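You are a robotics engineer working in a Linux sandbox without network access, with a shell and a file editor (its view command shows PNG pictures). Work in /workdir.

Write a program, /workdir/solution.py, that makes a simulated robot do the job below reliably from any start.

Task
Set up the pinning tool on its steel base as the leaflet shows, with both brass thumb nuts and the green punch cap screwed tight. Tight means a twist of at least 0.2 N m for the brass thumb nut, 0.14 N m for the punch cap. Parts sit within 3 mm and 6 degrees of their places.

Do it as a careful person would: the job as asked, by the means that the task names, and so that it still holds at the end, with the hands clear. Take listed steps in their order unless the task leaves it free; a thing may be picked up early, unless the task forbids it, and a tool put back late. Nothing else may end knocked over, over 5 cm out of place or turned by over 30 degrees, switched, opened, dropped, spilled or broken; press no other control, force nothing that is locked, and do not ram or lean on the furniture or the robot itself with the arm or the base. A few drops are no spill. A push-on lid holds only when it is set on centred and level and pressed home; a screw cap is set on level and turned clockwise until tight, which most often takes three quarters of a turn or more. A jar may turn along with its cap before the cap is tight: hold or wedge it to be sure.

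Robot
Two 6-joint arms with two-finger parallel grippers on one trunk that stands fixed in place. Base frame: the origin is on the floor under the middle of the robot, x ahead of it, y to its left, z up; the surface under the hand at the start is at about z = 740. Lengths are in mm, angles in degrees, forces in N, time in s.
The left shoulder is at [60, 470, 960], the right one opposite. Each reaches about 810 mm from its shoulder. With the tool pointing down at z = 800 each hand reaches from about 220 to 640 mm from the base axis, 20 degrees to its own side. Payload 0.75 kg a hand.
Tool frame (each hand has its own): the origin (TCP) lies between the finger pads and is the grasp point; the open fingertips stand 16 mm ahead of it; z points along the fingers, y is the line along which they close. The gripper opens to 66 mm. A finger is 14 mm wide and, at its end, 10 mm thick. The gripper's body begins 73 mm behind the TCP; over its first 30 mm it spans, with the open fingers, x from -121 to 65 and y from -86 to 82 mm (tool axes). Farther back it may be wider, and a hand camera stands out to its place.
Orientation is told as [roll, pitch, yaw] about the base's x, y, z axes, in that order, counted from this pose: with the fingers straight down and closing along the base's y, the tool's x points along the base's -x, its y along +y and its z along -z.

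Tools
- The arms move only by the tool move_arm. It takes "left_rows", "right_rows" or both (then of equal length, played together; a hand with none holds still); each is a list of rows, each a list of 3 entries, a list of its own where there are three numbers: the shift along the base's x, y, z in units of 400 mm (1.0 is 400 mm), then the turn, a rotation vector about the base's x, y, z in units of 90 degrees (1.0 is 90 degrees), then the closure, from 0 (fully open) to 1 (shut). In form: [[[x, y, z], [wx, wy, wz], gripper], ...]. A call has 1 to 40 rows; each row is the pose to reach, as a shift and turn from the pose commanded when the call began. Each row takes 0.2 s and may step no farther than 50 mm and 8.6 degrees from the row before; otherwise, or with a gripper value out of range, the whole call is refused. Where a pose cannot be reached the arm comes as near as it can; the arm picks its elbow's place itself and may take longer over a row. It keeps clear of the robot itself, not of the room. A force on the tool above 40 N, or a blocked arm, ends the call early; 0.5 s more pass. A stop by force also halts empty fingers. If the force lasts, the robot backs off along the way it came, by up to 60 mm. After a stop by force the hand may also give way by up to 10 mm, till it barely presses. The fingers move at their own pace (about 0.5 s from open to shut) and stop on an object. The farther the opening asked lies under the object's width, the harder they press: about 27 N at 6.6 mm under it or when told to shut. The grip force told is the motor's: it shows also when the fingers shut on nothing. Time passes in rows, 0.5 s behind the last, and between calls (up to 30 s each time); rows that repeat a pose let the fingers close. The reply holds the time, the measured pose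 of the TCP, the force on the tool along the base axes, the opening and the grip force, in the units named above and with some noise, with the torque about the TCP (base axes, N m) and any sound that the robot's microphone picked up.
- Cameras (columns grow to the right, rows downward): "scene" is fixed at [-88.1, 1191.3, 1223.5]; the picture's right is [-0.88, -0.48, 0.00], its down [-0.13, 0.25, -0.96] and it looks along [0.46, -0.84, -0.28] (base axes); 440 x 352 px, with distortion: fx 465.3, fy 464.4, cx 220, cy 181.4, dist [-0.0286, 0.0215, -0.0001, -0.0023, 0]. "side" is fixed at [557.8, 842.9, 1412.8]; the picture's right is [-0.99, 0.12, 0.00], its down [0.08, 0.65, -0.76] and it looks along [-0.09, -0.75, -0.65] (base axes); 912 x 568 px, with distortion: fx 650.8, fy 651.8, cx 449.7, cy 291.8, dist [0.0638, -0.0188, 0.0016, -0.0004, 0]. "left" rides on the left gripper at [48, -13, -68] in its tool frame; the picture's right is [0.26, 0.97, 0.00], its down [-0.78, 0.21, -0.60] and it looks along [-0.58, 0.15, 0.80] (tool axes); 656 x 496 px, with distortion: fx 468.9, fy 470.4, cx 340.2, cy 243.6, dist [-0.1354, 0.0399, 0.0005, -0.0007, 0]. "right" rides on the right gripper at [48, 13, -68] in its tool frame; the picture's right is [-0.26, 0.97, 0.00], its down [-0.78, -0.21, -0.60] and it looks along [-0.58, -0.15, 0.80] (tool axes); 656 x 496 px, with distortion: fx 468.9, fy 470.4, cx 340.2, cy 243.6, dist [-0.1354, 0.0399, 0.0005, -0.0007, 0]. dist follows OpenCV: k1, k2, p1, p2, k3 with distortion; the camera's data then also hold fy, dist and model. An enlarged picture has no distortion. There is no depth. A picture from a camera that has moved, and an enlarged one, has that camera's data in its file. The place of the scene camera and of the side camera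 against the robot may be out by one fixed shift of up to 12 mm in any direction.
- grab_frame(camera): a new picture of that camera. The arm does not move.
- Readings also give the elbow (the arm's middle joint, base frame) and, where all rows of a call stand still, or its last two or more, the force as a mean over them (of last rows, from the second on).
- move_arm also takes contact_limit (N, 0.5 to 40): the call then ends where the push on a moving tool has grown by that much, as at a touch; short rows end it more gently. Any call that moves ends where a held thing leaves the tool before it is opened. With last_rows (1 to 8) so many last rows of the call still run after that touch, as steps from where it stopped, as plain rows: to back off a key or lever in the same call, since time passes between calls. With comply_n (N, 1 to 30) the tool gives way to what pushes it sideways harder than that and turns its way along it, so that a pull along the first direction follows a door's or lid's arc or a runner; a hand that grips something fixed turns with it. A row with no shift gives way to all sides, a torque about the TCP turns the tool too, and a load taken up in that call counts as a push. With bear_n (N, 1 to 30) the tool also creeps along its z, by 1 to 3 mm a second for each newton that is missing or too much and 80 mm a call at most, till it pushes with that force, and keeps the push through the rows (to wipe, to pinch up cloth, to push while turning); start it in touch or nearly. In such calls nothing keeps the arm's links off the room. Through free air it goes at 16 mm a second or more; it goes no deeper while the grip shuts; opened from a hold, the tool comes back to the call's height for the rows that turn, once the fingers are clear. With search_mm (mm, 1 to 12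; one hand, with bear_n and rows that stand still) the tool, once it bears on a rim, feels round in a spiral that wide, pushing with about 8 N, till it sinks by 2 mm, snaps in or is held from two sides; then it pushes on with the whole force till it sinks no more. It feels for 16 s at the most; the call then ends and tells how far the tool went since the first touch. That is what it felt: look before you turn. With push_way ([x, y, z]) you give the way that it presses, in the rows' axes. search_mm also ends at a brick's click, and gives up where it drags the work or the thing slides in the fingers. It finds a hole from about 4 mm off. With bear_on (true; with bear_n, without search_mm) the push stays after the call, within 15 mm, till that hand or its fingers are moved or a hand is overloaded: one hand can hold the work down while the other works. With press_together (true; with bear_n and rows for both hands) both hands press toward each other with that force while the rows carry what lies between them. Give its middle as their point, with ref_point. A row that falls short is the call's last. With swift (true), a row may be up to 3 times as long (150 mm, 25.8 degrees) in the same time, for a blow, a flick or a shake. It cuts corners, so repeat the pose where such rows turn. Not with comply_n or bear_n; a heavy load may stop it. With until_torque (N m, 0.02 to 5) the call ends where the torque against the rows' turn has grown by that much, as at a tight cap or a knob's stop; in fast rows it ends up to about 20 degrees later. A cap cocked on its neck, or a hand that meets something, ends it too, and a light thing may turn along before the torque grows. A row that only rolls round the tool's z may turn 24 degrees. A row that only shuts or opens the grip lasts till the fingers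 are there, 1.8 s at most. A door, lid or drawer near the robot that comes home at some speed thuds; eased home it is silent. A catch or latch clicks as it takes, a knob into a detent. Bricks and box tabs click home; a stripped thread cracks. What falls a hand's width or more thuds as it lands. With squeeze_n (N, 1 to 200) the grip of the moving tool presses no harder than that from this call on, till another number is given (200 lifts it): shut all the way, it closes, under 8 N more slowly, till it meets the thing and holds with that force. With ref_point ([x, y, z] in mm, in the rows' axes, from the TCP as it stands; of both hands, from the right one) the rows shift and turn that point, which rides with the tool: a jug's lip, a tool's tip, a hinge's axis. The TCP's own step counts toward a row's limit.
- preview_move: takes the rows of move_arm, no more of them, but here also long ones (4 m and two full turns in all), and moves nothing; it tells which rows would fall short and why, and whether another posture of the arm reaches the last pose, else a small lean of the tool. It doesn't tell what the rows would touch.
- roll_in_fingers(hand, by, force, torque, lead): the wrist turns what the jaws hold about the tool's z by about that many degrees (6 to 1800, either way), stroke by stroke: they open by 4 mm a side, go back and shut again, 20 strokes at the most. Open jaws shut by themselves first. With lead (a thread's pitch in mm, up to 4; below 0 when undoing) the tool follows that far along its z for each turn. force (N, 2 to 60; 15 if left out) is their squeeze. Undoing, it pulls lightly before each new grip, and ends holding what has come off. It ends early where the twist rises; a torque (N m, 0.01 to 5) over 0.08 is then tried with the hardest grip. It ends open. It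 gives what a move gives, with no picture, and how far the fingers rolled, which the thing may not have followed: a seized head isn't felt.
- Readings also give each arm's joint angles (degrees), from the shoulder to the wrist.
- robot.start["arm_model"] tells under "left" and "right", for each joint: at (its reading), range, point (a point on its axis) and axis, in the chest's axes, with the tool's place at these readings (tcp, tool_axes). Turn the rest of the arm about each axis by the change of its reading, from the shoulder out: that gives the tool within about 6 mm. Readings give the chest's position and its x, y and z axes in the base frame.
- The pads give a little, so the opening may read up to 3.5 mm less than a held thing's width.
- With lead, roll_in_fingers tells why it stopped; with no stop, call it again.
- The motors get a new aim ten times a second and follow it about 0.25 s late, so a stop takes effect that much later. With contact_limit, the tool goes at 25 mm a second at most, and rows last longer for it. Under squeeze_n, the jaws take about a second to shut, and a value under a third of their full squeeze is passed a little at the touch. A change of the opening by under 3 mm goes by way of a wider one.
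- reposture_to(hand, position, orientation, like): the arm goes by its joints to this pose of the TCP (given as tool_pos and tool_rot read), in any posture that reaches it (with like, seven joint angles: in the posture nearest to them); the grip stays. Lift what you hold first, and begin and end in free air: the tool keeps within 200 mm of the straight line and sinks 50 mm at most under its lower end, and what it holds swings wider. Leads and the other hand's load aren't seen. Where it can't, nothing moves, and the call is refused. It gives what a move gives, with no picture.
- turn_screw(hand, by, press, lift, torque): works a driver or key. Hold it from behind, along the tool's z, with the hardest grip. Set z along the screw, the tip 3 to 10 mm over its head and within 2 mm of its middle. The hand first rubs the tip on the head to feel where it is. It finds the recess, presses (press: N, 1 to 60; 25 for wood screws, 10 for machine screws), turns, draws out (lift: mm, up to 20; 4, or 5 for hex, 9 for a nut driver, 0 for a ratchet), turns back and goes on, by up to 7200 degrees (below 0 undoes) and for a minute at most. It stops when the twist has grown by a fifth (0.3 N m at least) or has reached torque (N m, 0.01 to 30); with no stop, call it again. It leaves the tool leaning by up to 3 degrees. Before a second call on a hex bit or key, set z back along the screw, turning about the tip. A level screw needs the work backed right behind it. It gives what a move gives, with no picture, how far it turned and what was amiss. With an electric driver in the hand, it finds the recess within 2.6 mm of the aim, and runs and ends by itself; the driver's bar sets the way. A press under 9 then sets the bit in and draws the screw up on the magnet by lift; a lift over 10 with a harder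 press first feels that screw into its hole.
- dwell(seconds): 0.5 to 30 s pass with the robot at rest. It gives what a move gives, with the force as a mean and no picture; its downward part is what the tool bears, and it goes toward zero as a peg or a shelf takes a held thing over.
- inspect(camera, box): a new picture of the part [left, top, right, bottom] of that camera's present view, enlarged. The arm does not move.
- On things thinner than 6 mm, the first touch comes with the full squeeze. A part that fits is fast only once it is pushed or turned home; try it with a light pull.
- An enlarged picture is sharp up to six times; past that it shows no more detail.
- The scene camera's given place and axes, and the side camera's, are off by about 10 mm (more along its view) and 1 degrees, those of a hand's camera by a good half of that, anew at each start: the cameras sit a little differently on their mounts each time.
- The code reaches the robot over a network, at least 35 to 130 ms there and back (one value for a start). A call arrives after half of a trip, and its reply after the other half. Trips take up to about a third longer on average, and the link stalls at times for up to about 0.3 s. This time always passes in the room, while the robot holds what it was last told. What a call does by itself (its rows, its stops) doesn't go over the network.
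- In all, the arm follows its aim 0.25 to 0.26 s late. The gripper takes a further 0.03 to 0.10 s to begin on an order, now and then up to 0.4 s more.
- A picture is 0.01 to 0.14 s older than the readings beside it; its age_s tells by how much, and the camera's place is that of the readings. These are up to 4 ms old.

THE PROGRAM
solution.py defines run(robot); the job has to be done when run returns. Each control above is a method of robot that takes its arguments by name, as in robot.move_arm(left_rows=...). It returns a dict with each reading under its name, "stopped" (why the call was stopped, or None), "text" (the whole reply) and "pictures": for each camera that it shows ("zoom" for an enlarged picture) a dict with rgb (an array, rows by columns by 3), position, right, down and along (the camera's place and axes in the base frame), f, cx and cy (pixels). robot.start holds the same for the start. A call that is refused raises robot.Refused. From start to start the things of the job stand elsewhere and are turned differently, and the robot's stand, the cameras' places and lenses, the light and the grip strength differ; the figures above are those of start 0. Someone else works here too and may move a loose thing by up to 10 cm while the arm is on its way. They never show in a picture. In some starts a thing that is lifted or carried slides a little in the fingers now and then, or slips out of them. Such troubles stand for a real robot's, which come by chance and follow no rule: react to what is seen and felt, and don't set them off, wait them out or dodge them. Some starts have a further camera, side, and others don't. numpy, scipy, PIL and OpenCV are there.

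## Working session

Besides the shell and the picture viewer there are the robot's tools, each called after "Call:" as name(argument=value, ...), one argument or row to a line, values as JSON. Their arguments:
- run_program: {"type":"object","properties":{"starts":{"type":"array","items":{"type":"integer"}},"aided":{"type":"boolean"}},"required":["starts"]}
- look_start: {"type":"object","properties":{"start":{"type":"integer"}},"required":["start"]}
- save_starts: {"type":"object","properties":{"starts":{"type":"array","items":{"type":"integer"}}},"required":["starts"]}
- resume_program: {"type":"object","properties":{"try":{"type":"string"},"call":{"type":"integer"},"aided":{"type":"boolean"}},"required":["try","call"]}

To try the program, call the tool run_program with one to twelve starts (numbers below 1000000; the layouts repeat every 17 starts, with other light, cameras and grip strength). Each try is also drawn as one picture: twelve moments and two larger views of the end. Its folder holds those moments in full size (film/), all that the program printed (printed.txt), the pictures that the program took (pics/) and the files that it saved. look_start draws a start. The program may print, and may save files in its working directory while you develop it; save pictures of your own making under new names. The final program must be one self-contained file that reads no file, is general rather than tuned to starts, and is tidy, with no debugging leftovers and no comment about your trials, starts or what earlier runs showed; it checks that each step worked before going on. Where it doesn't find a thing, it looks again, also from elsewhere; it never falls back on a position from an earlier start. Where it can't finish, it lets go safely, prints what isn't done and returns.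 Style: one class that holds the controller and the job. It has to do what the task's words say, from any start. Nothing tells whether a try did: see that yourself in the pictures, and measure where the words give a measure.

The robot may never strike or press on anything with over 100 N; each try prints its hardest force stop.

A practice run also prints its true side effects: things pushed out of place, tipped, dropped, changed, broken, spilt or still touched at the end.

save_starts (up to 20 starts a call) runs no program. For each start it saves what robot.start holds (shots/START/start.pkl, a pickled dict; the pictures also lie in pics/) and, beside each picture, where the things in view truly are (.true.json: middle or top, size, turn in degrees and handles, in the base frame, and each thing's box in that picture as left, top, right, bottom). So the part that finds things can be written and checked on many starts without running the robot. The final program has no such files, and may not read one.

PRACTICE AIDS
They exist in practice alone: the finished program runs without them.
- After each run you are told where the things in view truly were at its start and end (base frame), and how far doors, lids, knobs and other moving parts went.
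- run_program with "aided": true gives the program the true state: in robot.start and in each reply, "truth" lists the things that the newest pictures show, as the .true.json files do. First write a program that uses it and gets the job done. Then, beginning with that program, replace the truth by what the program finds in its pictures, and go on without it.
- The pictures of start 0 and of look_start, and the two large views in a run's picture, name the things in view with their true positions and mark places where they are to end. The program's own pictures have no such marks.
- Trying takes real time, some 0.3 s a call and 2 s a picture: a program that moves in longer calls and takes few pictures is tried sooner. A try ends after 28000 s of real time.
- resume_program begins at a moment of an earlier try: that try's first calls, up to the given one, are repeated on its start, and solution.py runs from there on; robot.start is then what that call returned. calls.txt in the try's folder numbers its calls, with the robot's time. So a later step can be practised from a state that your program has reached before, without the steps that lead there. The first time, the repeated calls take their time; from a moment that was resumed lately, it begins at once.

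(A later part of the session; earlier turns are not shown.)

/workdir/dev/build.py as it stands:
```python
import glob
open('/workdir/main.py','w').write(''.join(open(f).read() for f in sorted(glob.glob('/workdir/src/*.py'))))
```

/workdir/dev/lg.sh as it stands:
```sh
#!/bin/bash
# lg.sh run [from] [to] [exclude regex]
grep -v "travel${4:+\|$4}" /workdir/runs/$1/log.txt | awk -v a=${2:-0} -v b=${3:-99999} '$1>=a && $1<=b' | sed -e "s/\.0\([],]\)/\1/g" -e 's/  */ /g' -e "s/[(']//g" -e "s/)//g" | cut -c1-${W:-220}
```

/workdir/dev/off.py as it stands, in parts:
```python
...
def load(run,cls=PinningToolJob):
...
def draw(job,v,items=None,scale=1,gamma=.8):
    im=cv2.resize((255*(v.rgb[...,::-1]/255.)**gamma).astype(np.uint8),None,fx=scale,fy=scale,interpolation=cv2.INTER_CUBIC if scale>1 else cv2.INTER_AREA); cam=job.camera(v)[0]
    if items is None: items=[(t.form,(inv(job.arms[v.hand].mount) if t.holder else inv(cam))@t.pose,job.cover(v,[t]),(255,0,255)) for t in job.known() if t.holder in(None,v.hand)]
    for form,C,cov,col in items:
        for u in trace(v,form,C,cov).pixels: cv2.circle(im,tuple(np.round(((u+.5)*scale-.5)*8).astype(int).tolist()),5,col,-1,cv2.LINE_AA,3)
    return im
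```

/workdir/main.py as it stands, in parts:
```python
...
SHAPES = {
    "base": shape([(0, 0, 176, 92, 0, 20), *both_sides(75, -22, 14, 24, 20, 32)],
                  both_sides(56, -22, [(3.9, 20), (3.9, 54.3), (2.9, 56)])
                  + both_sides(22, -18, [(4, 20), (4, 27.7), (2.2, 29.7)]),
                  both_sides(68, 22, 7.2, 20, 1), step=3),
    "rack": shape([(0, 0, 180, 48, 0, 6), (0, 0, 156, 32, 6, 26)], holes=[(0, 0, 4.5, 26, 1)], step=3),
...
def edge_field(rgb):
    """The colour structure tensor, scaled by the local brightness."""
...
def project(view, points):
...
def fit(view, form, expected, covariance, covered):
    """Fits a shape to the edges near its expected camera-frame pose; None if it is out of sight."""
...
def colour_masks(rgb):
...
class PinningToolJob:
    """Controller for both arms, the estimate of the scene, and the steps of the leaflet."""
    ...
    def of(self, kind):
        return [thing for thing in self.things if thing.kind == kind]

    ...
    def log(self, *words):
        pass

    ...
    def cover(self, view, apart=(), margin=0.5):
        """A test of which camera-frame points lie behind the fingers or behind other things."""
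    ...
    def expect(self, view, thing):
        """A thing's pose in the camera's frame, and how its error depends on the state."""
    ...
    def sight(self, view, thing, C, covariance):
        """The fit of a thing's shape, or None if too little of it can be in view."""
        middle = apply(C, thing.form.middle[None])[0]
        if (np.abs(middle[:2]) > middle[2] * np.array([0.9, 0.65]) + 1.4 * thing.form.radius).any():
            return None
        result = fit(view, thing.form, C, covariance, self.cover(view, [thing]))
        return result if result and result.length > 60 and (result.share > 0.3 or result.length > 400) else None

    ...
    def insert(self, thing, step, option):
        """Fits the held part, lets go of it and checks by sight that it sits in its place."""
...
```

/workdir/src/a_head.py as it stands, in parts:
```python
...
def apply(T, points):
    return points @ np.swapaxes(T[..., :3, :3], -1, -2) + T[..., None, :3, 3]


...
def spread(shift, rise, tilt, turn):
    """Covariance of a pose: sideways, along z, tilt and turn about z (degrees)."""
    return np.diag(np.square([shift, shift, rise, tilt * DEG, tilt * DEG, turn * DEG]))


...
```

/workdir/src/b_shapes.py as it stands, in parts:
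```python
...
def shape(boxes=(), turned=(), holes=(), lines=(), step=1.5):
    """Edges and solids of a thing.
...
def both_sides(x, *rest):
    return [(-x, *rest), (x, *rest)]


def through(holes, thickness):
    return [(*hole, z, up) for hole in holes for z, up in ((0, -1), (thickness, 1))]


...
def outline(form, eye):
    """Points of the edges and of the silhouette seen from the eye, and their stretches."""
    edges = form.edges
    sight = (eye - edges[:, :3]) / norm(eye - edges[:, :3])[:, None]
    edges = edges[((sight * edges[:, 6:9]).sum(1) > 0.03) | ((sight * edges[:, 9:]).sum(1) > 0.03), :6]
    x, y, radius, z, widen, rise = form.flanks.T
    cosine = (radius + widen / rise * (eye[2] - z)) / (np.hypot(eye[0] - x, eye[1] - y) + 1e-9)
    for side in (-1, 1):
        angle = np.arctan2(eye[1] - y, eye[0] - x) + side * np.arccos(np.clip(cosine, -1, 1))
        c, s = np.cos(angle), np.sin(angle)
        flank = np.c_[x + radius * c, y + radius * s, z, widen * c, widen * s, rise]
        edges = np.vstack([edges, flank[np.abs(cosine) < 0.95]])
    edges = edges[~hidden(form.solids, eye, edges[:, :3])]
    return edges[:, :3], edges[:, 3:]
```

```bash
cd /workdir; W=260 dev/lg.sh 017_start9 611 700; ls runs/017_start9/pics | tail -20; cat dev/mont.py; sed -n 1,5p runs/017_start9/calls.txt; ls start0/pics shots 2>/dev/null
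```

```text
611 look {bar: 0.79, pillar 1: 0.57, clamp 1: 0.36, nut 1: 0.27}
611 placed bar True 0.60 -0.91 0.41
611 TRUTH [base, [447, 128, 768], -87, 0, [740, 796], bar, [471, 128, 812], -87, 0, [800, 824]]
611 CHECKPOINT 10 t 1166.30 cpu 45.36
611 plan punch left 6.33 False [ -4.86 31. 111.73 1.62 17.73 -5.43]
613 doubt punch 0.22 0.71 [-0.18 -1.97 -0.7 2.94 -0.16 -0.44]
613 look {rack: 0.83, punch: 0.71}
616 steer 2 1.98
617 look {punch: 0.72}
620 steer 2 1.16
621 gripped punch 13.40 14.80
624 doubt punch 0.66 0.80 [-0.26 0.42 -2.43 0.88 3.76 -0.24]
624 look {punch: 0.8, rack: 0.83, pillar 2: 0.59}
625 steer 0 1.47
627 steer 1 1.37
628 look {punch: 0.79, rack: 0.82, bar: 0.94, pillar 2: 0.57}
628 align 0 [0.62 2.25] -1.75
629 align 1 [-0.53 0.29] 1.31
630 align 2 [-0.22 -0.45] 1.66
630 seat [464.14 128.46 789.57] part [ 0.38 0.08 39.66 -0.09 0.05 1.08]
631 lower 0 8.04 [465.45 127.19] [-0.4, 1.7, 0.3]
632 lower 0 3.51 [464.72 128.51] [0.2, 0.1, 0.5]
633 lower 0 0.92 [464.2 129.02] [-1.5, 1.8, 1.1]
634 lower 0 -0.27 [464.83 128.18] [-2, 4.1, 0.7]
635 lower 0 11.71 [465.41 127.83] [-2.2, 4.2, 1.3]
636 lower 0 3.30 [465.12 128.39] [-3.5, 5, 4.1]
637 lower 0 3.00 [465.19 128.31] [-3.8, 3.4, 3.8]
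638 lower 3 -1.23 [465.18 128.6 ] [-3.1, 6.1, 3.1]
639 seated punch -1.23 [-0.16 -7.22 -4.83]
642 doubt punch 0.69 0.78 [-0.18 0.28 -1.97 0.68 2.05 -0.01]
642 look {rack: 0.83, bar: 0.84, pillar 2: 0.61, punch: 0.78}
642 placed punch True 0.33 -1.98 2.17
642 TRUTH [base, [447, 128, 768], -87, 0, [740, 796], punch, [463, 127, 812], 173, 0, [790, 834]]
642 CHECKPOINT 11 t 1211.50 cpu 47.89
642 plan cap left 2.52 False [-61.96 51.56 66.2 0.39 54.96 -14.79]
644 doubt cap 0.57 0.65 [ 0.58 -0.38 -2.25 0.56 0.62 0.97]
644 look {cap: 0.65}
647 steer 2 1.36
648 look {cap: 0.58}
653 steer 4 3.31
654 gripped cap 30.20 31.60
657 doubted nut 1 0.13 0.69 516.65
657 look {cap: 0.52, rack: 0.83, bar: 0.85, pillar 2: 0.54, nut 1: 0.13}
658 steer 0 1.22
659 steer 0 1.45
660 doubted nut 1 0.13 0.88 726.95
660 look {cap: 0.52, rack: 0.74, bar: 0.88, pillar 2: 0.53, nut 1: 0.13}
660 align 0 [ 0.03 -1.04] -0.99
661 align 1 [ 0.27 -0.62] -1.01
662 align 2 [ 0.37 -0.52] -1.11
663 align 3 [ 0.47 -0.52] -1.21
664 align 4 [ 0.57 -0.52] -1.31
665 align 5 [ 0.78 -0.92] -1.51
666 align 6 [-0.59 0.95] -1.30
666 seat [464.1 128.12 813.68] part [ 0.22 -1.13 22.7 -0.19 -0.16 0.31]
667 lower 0 4.70 [465.26 125.99] [-1.1, -0.5, 0.7]
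668 lower 0 2.43 [466.11 125.69] [0.7, 0.2, -0.1]
669 lower 0 1.02 [465.08 126.21] [0.5, -0.1, -0.2]
670 lower 0 0.94 [466.64 124.68] [-0.6, 0.3, 0.2]
671 lower 3 -0.69 [464.32 126.45] [2.9, -0.5, -0.9]
672 lower 0 4.94 [464.98 126.12] [-1.8, 1.3, 8.2]
673 lower 0 4.98 [466.17 125.85] [-5, 3.7, 3.6]
674 lower 3 4.48 [465.96 125.6 ] [-0.3, 1.9, 13.3]
675 lower 6 4.56 [465.72 125.81] [-1.7, 0.9, 13.8]
676 lower 9 4.17 [465.64 125.68] [-1.3, 1.2, 16.9]
677 seated cap 4.17 [ 3.66 -6.02 22.68]
680 doubted cap 0.12 1.00 1444.47
680 look {rack: 0.79, bar: 0.84, pillar 2: 0.55, cap: 0.12, nut 1: 0.1}
680 placed cap False 0.03 9.17 0.00
680 TROUBLE the cap does not sit in its place
680 Traceback most recent call last: File "/workdir/dev/harness.py", line 57, in guarded try: f ~^^ File "solution.py", line 12, in f job.do_stepstep; job.truth[step.kind,base]; job.checkpointi ~~~~~~~~~~~^^^^^^ File "/workdir/main.py", line 1592, in do_step t
680 CHECKPOINT end t 1263.20 cpu 52.95
672_left.json
672_left.png
676_left.json
676_left.png
683_left.json
683_left.png
687_left.json
687_left.png
701_left.json
701_left.png
703_left.json
703_left.png
707_left.json
707_left.png
717_left.json
717_left.png
720_left.json
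720_left.png
740_left.json
740_left.png
import sys
from PIL import Image, ImageDraw
# mont.py out cols width files...
out=sys.argv[1]; cols=int(sys.argv[2]); w=int(sys.argv[3]); fs=sys.argv[4:]
ims=[Image.open(f).convert('RGB') for f in fs]
ims=[i.resize((w,int(i.size[1]*w/i.size[0])),Image.LANCZOS) for i in ims]
h=max(i.size[1] for i in ims)
W=Image.new('RGB',(w*cols,h*((len(ims)+cols-1)//cols)))
for j,i in enumerate(ims):
    ImageDraw.Draw(i).text((3,3),fs[j].split('/')[-1],fill=(255,255,0))
    W.paste(i,((j%cols)*w,(j//cols)*h))
W.save(out)
1 2.0 s reposture_to
2 4.2 s reposture_to
3 7.7 s move_arm
4 7.8 s grab_frame
5 10.6 s move_arm
shots:
0
1
10
11
12
13
14
15
16
2
3
4
5
6
7
8
9

start0/pics:
000_left.json
000_left.png
000_right.json
000_right.png
000_scene.json
000_scene.png
000_side.json
000_side.png
```

```bash
cd /workdir; P=runs/017_start9/pics; python3 dev/mont.py /tmp/m.png 3 656 $P/703_left.png $P/707_left.png $P/717_left.png $P/720_left.png $P/740_left.png $P/701_left.png; ls runs/017_start9/film
```

```text
00_580s.png
01_610s.png
02_682s.png
03_723s.png
04_762s.png
05_852s.png
06_897s.png
07_995s.png
08_1048s.png
09_1104s.png
10_1225s.png
11_1263s.png
```

View /tmp/m.png

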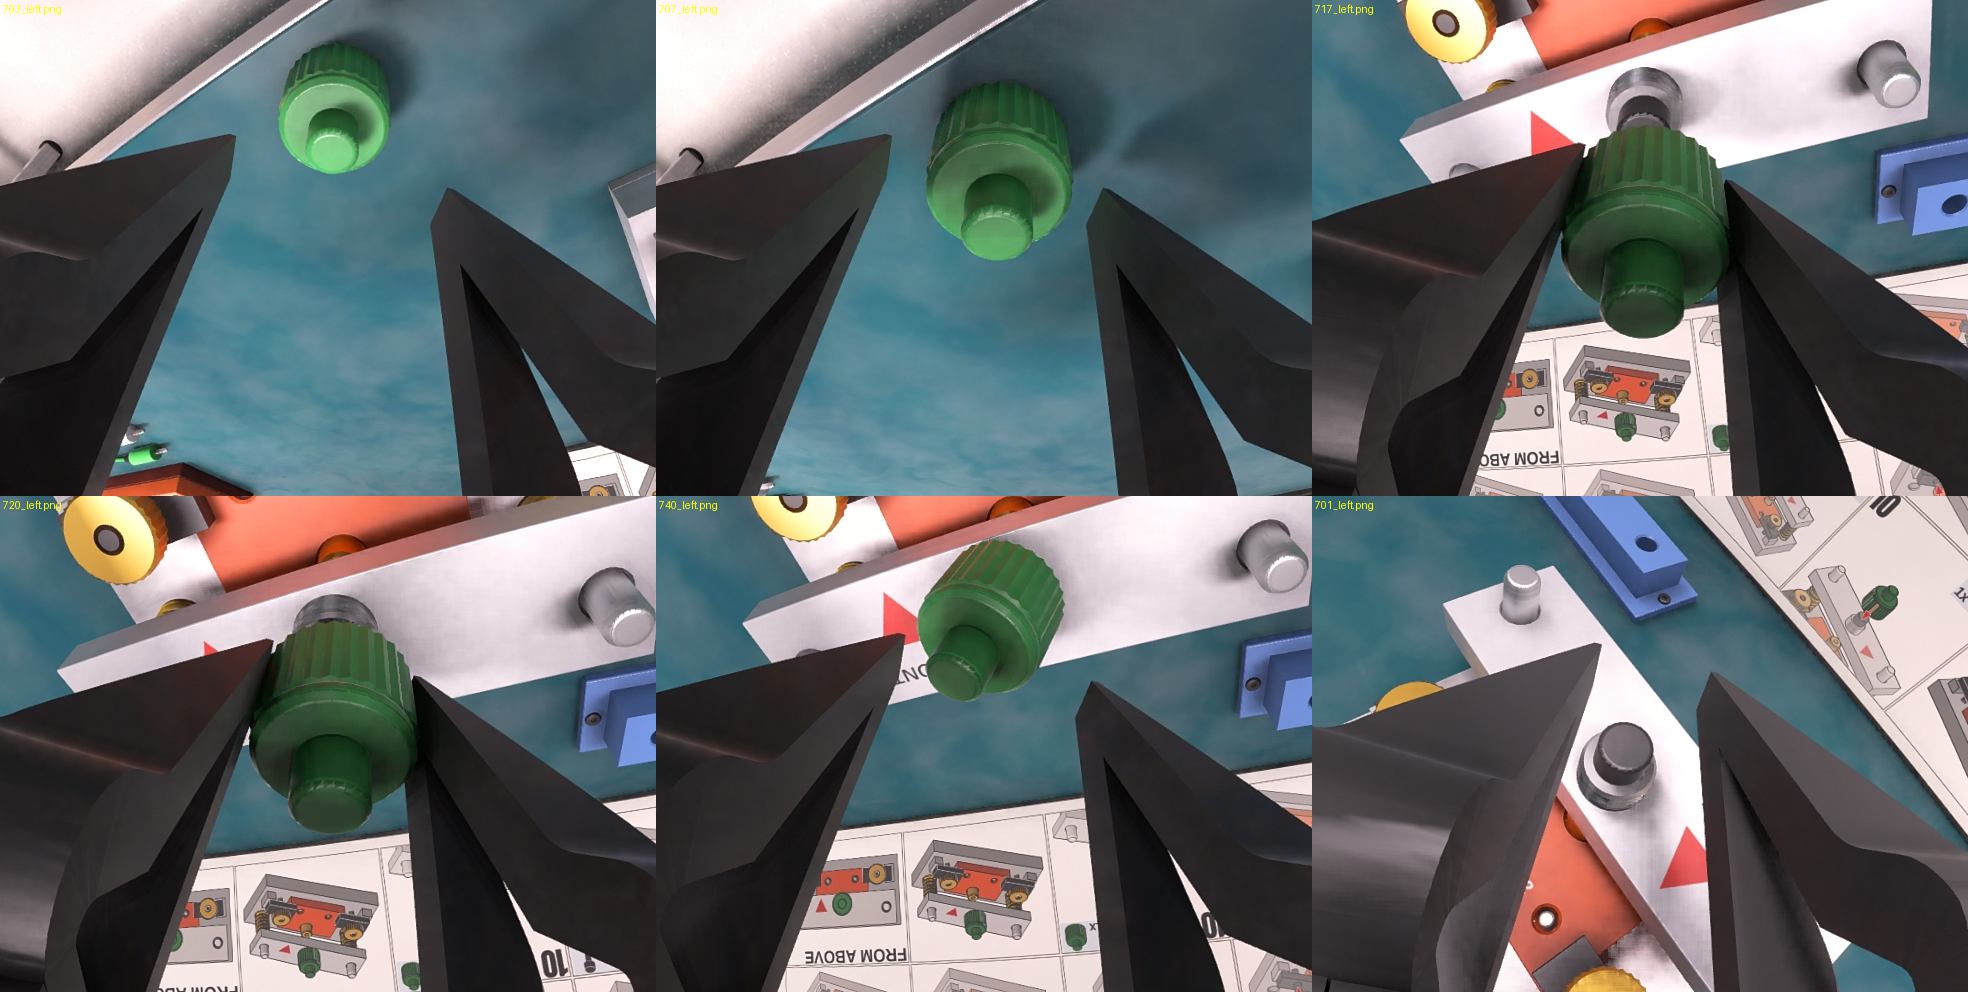

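```bash
cd /workdir; ls dev; cat > dev/looks.py <<'EOF'
# load all "look" pictures of a run with the state after the look
from off import *
import os
def looks(run):
    L=pickle.load(open(f'/workdir/runs/{run}/log.pkl','rb')); out=[]
    fs=sorted((f for f in glob.glob(f'/workdir/runs/{run}/pics/*.png') if '/000_' not in f),key=lambda f:int(os.path.basename(f).split('_')[0]))
    grabs=[d for d in L if d['name']=='grab_frame']
    fs=fs[-len(grabs):] if grabs else []
    for d,f in zip(grabs,fs):
        if 'state' in d: out.append((d['n'],f,d))
    return out
def restore(entry):
    n,f,d=entry
    job=PinningToolJob.__new__(PinningToolJob); job.arms,job.things,job.table,job.covariance=pickle.loads(d['state']); job.planned=[]; job.views=[]
    for t in job.things: t.form=SHAPES[t.kind]
    rgb=cv2.imread(f)[...,::-1].copy()
    v=Record(**d['view'],rgb=rgb,field=edge_field(rgb),colours=colour_masks(rgb)); v.file=f
    return job,v
def crop(job,v,thing,size=200,scale=2,C=None,form=None):
    C=job.expect(v,thing)[0] if C is None else C; form=form or thing.form
    im=draw(job,v,[(form,C,job.cover(v,[thing]),(255,0,255))],scale,.7)
    c=project(v,apply(C,form.middle[None]))[0]*scale; h=size*scale//2
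    im=cv2.copyMakeBorder(im,h,h,h,h,cv2.BORDER_CONSTANT); x,y=np.clip(c,0,[656*scale,496*scale]).astype(int)
    return im[y:y+2*h,x:x+2*h]
def sheet(ims,cols,out):
    ims=list(ims); ims+=[0*ims[0]]*(-len(ims)%cols)
    cv2.imwrite(out,np.vstack([np.hstack(ims[i:i+cols]) for i in range(0,len(ims),cols)]))
EOF
cat > /tmp/a.py <<'EOF'
import sys; sys.path.insert(0,'/workdir/dev')
from looks import *
E={e[0]:e for e in looks('017_start9')}; print(list(E))
ims=[]
for n,name in ((644,'cap'),(648,'cap'),(657,'cap'),(660,'cap'),(613,'punch'),(617,'punch'),(624,'punch'),(628,'punch'),(642,'punch'),(657,'nut 1'),(660,'nut 1'),(660,'nut 2')):
    job,v=restore(E[n]); t=[t for t in job.things if t.name==name][0]
    ims.append(crop(job,v,t,240))
sheet(ims,4,'/tmp/m.png')
EOF
python3 /tmp/a.py
```

```text
__pycache__
attrs.py
basefit.pkl
basefit10.pkl
basefit9.pkl
build.py
cal.pkl
fitkin.py
geo.py
harness.py
jt.py
kin.py
layouts.py
lg.sh
lib0.py
mont.py
off.py
plot.py
sag.py
sag2.py
sag3.py
t1.py
t10.py
t11.py
t2.py
t3.py
t4.py
t5.py
t6.py
t7.py
t8.py
t9.py
u1.py
u10.py
u11.py
u2.py
u3.py
u4.py
u5.py
u6.py
u7.py
u8.py
u9.py
vis0.py
[308, 311, 313, 318, 321, 330, 332, 361, 387, 414, 430, 433, 438, 447, 450, 461, 473, 477, 482, 485, 493, 495, 497, 502, 505, 523, 525, 527, 532, 535, 555, 558, 560, 567, 578, 582, 591, 594, 611, 613, 617, 624, 628, 642, 644, 648, 657, 660, 680]
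```

View /tmp/m.png

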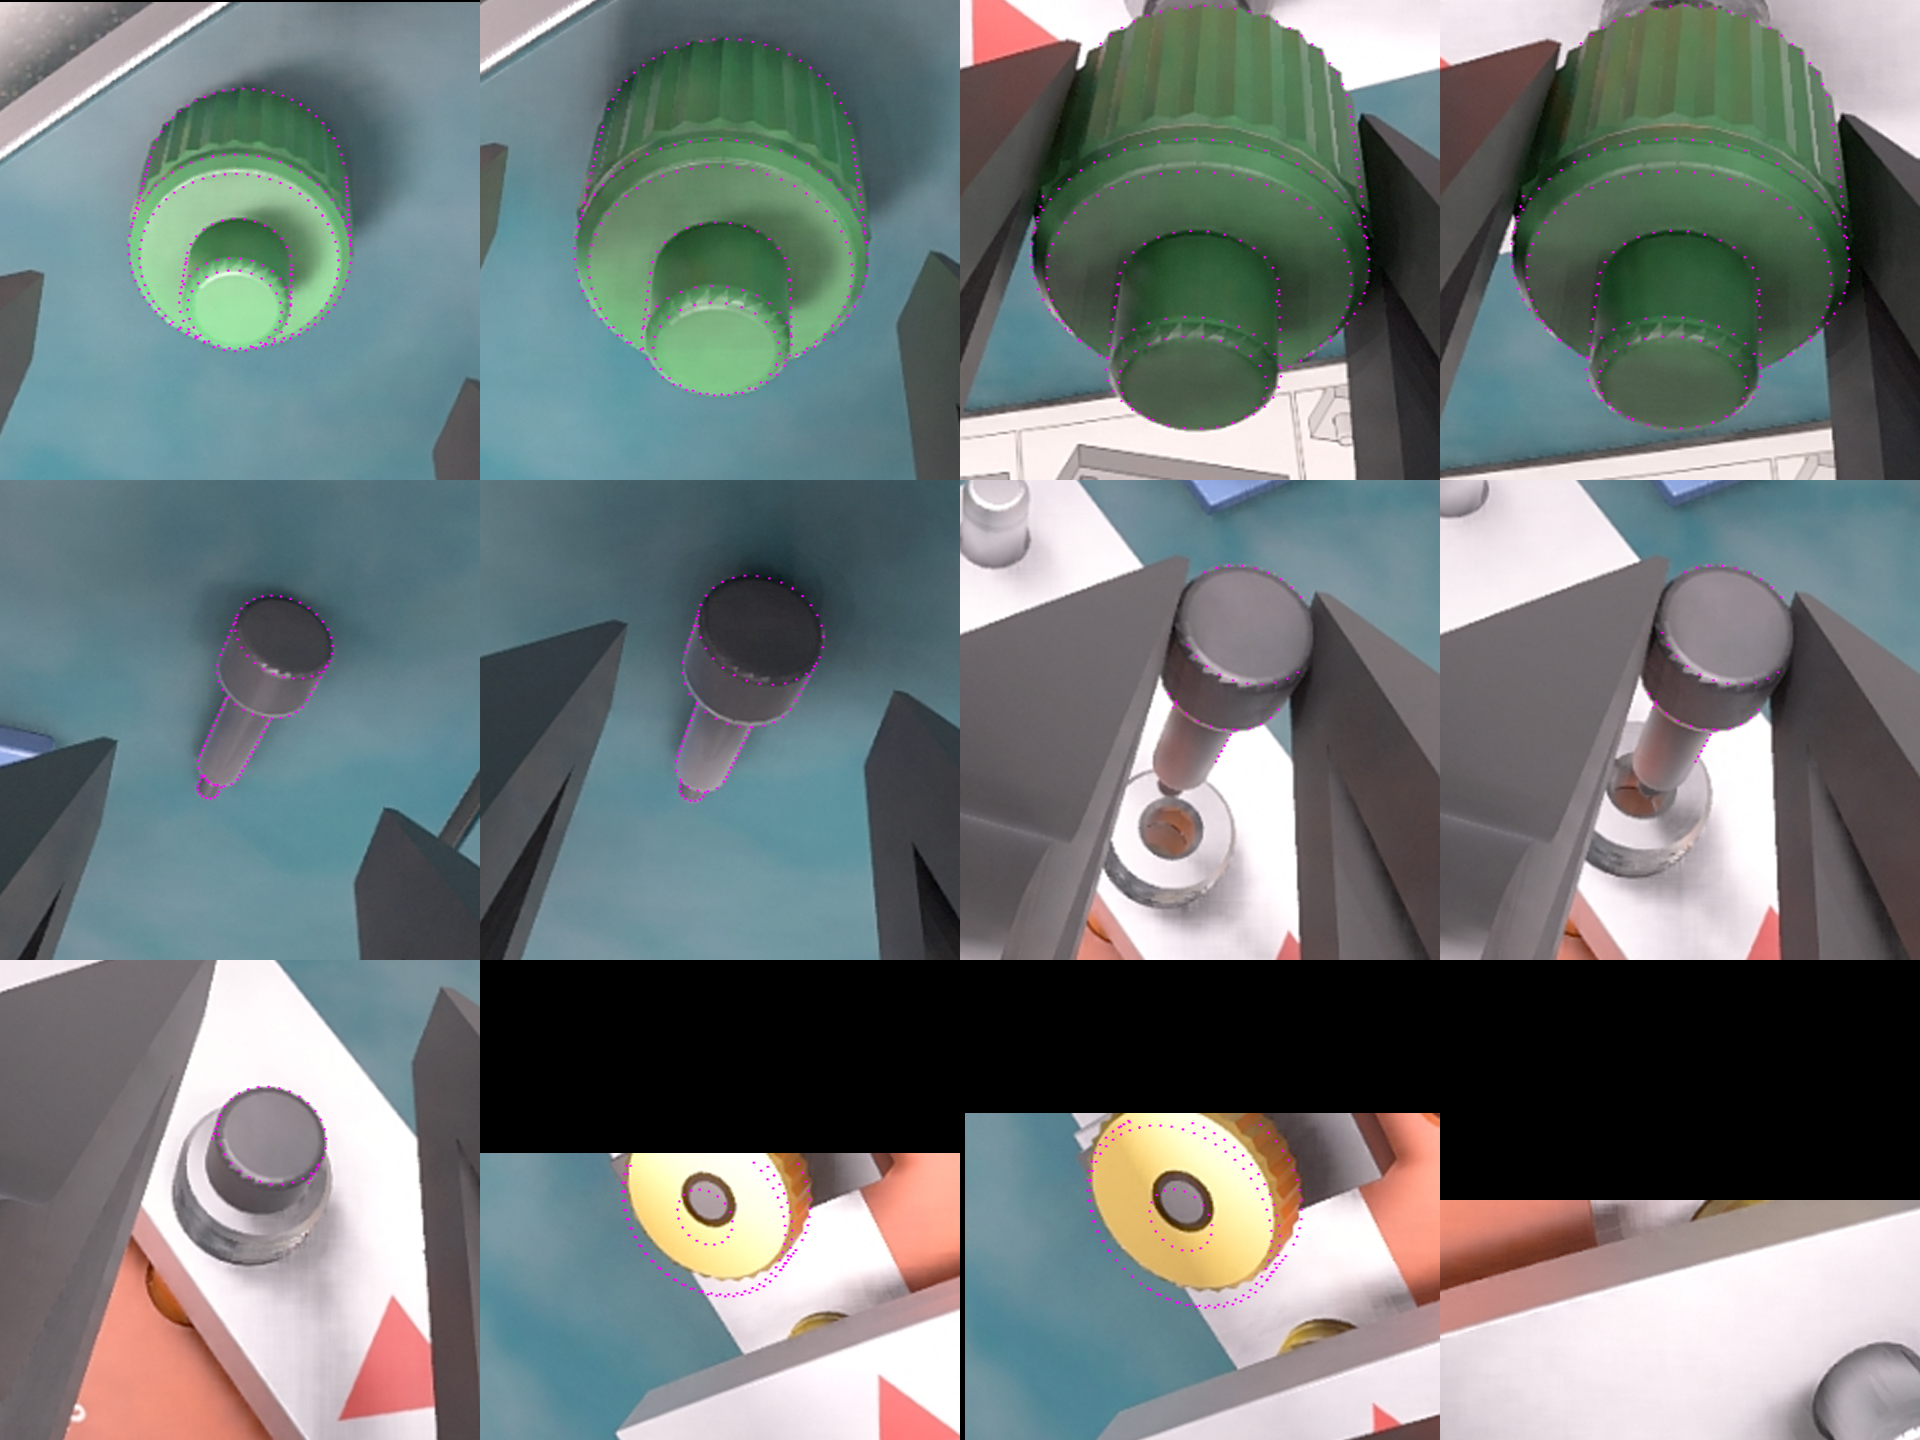

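```bash
cd /workdir; python3 - <<'EOF'
import re
p='src/b_shapes.py'; s=open(p).read()
old=s[s.index("    edges = edges[((sight * edges[:, 6:9])"):s.index("    x, y, radius, z, widen, rise = form.flanks.T")]
new='''    faces = np.array([(sight * edges[:, 6:9]).sum(1), (sight * edges[:, 9:]).sum(1)]) > 0.03
    faint = faces.all(0) & (np.abs((edges[:, 6:9] * edges[:, 9:]).sum(1) - 0.74) < 0.24)
    edges = np.c_[edges[:, :3], edges[:, 3:6] * np.where(faint, 0.3, 1)[:, None]][faces.any(0)]
'''
s=s.replace(old,new).replace('"""Points of the edges and of the silhouette seen from the eye, and their stretches."""','"""Points of the edges and of the silhouette seen from the eye, and their stretches; blunt edges count less."""')
open(p,'w').write(s)
EOF
python3 dev/build.py
cat > dev/v1.py <<'EOF'
# shape refinement: python v1.py kind
import sys; sys.path.insert(0,'/workdir/dev')
from looks import *
cv2.setNumThreads(1)
FAM={
'cap':(lambda p: shape(turned=[(0,0,[(p[0],0),(p[1],p[2]),(p[3],p[4]),(p[5],p[4]),(p[5],35-p[6]),(p[5]-p[6],35)])]),[15.8,15.8,22,14,24,7.4,1.1]),
'nut':(lambda p: shape(turned=[(0,0,[(p[0],0),(p[0],p[1]),(p[2],p[1]),(p[2],15-p[3]),(p[2]-p[4],15)])],holes=through([(0,0,p[5])],15)),[8,4,13.8,1,.8,4.45]),
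'punch':(lambda p: shape(turned=[(0,0,[(p[0],0),(p[0],p[1]),(p[2],p[3]),(p[2],p[4]),(p[5],p[4]),(p[5],44-p[6]),(p[5]-p[6],44)])]),[2,4.9,3.9,7.8,34,7.4,.8]),
'pillar':(lambda p: shape(turned=[(0,0,[(p[0]-p[1],0),(p[0],p[2]),(p[0],85-p[2]),(p[0]-p[1],85)])]),[6,1.5,1.5]),
'bush':(lambda p: shape(turned=[(0,0,[(p[0]-p[1],0),(p[0],p[1]),(p[0],24-p[1]),(p[0]-p[1],24)])],holes=through([(0,0,p[2])],24)),[8,1,3]),
'bar':(lambda p: shape([(0,0,164,44,0,14)],[(0,-8,[(p[0],14),(p[0],p[1]-p[2]),(p[0]-p[2],p[1])])],through(both_sides(68,0,p[3]),14)+[(0,-8,p[4],p[1],1)],[[(23,.7,14),(42.7,.7,14),(34,-17.4,14),(23,.7,14)]],step=2.5),[10,24,.6,7,5.3]),
'spring':(lambda p: shape(turned=[(0,0,[(p[0],0),(p[0],40)])],holes=through([(0,0,p[1])],40)),[10.9,6.75]),
}
def collect(kind,runs,most=14):
    D=[]
    for run in runs:
        for e in looks(run):
            job,v=restore(e)
            for t in job.of(kind):
                if t.pose is None or t.holder not in(None,v.hand): continue
                C,r=job.expect(v,t)
                if C[2,3]>170: continue
                cov=spread(.7,.8,.7,.5); res=job.sight(v,t,C,cov)
                if res and res.score>.4 and res.share>.4: v.colours=None; D.append((job,v,t,res.pose,cov,job.cover(v,[t])))
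    return D[::max(1,len(D)//most)]
def scores(form,D):
    return np.array([(lambda r: r.score if r else 0)(fit(v,form,C,cov,cv)) for job,v,t,C,cov,cv in D])
if __name__=='__main__':
    kind=sys.argv[1]; D=collect(kind,sys.argv[2:]); f,p=FAM[kind]; p=np.array(p,float)
    print(kind,len(D),'now',scores(SHAPES[kind],D)); best=scores(f(p),D).mean()
    for st in(.6,.3,.15):
        for _ in range(2):
            for i in range(len(p)):
                for sg in(1,-1):
                    q=p.copy(); q[i]+=sg*st
                    if q[i]<=.05: continue
                    s=scores(f(q),D).mean()
                    if s>best+.001: best,p=s,q; break
    print(p,best,scores(f(p),D))
EOF
(for k in cap nut punch; do timeout 250 python3 dev/v1.py $k 017_start9 016_start9; done) & (for k in bar pillar spring; do timeout 250 python3 dev/v1.py $k 017_start9; done); wait; W=200 dev/lg.sh 017_start9 405 432 "steer"
```

```text
cap 4 now [0.68 0.63 0.6  0.59]
[16.55 16.1  21.85 14.6  23.25  7.4   1.1 ] 0.726776743031083 [0.74 0.74 0.73 0.7 ]
bar 12 now [0.73 0.72 0.7  0.8  0.83 0.81 0.82 0.79 0.85 0.85 0.89 0.84]
[11.05 24.    1.05  7.    5.3 ] 0.8357742670125133 [0.75 0.76 0.75 0.85 0.87 0.88 0.88 0.79 0.87 0.89 0.9  0.84]
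pillar 10 now [0.68 0.57 0.58 0.78 0.68 0.89 0.86 0.83 0.65 0.77]
[6.   1.05 1.65] 0.7671369583252925 [0.77 0.57 0.6  0.83 0.7  0.89 0.85 0.87 0.74 0.85]
spring 10 now [0.96 0.89 0.87 0.87 0.91 0.92 0.82 0.77 0.76 0.87]
[10.9   6.75] 0.8644515184750295 [0.96 0.89 0.87 0.87 0.91 0.92 0.82 0.77 0.76 0.87]
nut 22 now [0.68 0.73 0.71 0.67 0.66 0.68 0.69 0.64 0.72 0.69 0.68 0.74 0.54 0.79 0.76 0.68 0.73 0.73 0.64 0.67 0.67 0.73]
[ 8.    5.5  14.1   1.45  0.8   4.45] 0.8417701122088131 [0.83 0.9  0.86 0.9  0.9  0.88 0.8  0.8  0.85 0.82 0.82 0.82 0.67 0.8  0.83 0.82 0.87 0.87 0.9  0.9  0.86 0.82]
punch 3 now [0.75 0.8  0.8 ]
[ 1.7   4.9   4.05  7.8  34.15  7.55  0.05] 0.8156173080229596 [0.77 0.83 0.85]
408 stroke 13 0.00 [-1.48 0.02 0.98] 26.60 0.06 27.20 [0]
412 TEXT [stopped in row 15 left hand: the torque grew by the amount asked; the commanded pose is now the measured one]
412 stopped stopped in row 15 left hand: the torque grew by the amount asked; the commanded pose is now the measured one
412 stroke 14 0.00 [-1.12 -0.91 1. ] 26.60 -0.23 27.20 [0]
414 look {base: 0.78, bar: 0.74, nest: 0.94, clamp 1: 0.75, nut 1: 0.72, bush: 0.82}
414 progress 0.613363023553252, -0.8462800077916199, 0.4432939884804314
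420 wring 0 0.28 26.00
421 wring 1 0.30 26.50
422 wring 2 0.30 26.40
423 wring 3 0.30 26.50
424 wring 4 0.30 26.40
425 wring 5 0.30 26.10
426 wring 6 0.39 26.40
426 stroke 15 0.00 [0.26 0.08 0.17] 26.00 0.07 26.70 [0, 0.34403760750411]
430 look {base: 0.93, nest: 0.86, clamp 1: 0.51, nut 1: 0.76, bush: 0.81}
430 tightened nut 1 [0, 0.34403760750411] True 0.519540370102662, -0.8961010349136131, 0.19972668478916028
430 TRUTH [base, [447, 128, 768], -87, 0, [740, 796], nut, [428, 71, 788], -180, 0, [781, 796], nut, [423, 183, 788], -104, 0, [781, 796]]
430 CHECKPOINT 5 t 871.60 cpu 10.59
430 plan pillar 2 left 0.05 False [-10.37 44.76 69.07 -2.11 66.66 2.12]
```

```bash
cd /workdir; cat runs/017_start9/printed.txt | cut -c1-1500; python3 - <<'EOF'
import pickle
L=pickle.load(open('/workdir/runs/017_start9/log.pkl','rb'))
last={}
for d in L:
    for t in d.get('truth',[]):
        if 'clamp' in t['name']:
            k=t['centre'][1]>128; v=(t['centre'],t['yaw'],t['tilt'])
            if last.get(k)!=v: print(d['n'],v)
            last[k]=v
print(L[-1].keys()); print(L[-1]['truth'][0])
EOF
```

```text
, line 57, in guarded
    try: f()
         ~^^
  File "solution.py", line 12, in f
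    job.do_step(step); job.truth([step.kind,'base']); job.checkpoint(i)
    ~~~~~~~~~~~^^^^^^
  File "/workdir/main.py", line 1592, in do_step
    thing = thing or self.place_part(step)
                     ~~~~~~~~~~~~~~~^^^^^^
  File "/workdir/main.py", line 1584, in place_part
    self.insert(thing, step, option)
    ~~~~~~~~~~~^^^^^^^^^^^^^^^^^^^^^
  File "/workdir/main.py", line 1486, in insert
    raise Trouble(f"the {thing.name} does not sit in its place")
main.Trouble: the cap does not sit in its place

305 ([432.0, 70.0, 776.0], -85.0, 0)
305 ([424.0, 181.0, 776.0], -86.0, 0)
324 ([432.0, 70.0, 777.0], -85.0, 0)
326 ([432.0, 70.0, 776.0], -86.0, 0)
327 ([432.0, 70.0, 777.0], -86.0, 0)
334 ([432.0, 70.0, 776.0], -86.0, 0)
335 ([432.0, 70.0, 777.0], -86.0, 0)
341 ([431.0, 70.0, 777.0], -86.0, 0)
396 ([430.0, 71.0, 777.0], -86.0, 0)
396 ([424.0, 182.0, 776.0], -87.0, 0)
397 ([429.0, 71.0, 777.0], -87.0, 0)
397 ([423.0, 182.0, 776.0], -87.0, 0)
412 ([429.0, 71.0, 776.0], -87.0, 0)
419 ([428.0, 71.0, 776.0], -87.0, 0)
552 ([423.0, 183.0, 776.0], -87.0, 0)
605 ([423.0, 182.0, 776.0], -87.0, 0)
dict_keys(['stopped', 'text', 'taken', 'truth', 'pics', 'name', 'n', 'kw', 'state', 'view'])
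{'name': 'tool base', 'centre': [447.0, 128.0, 768.0], 'size': [176.0, 92.0, 56.0], 'yaw': -87.0, 'tilt': 0, 'foot_top_z': [740.0, 796.0]}
```

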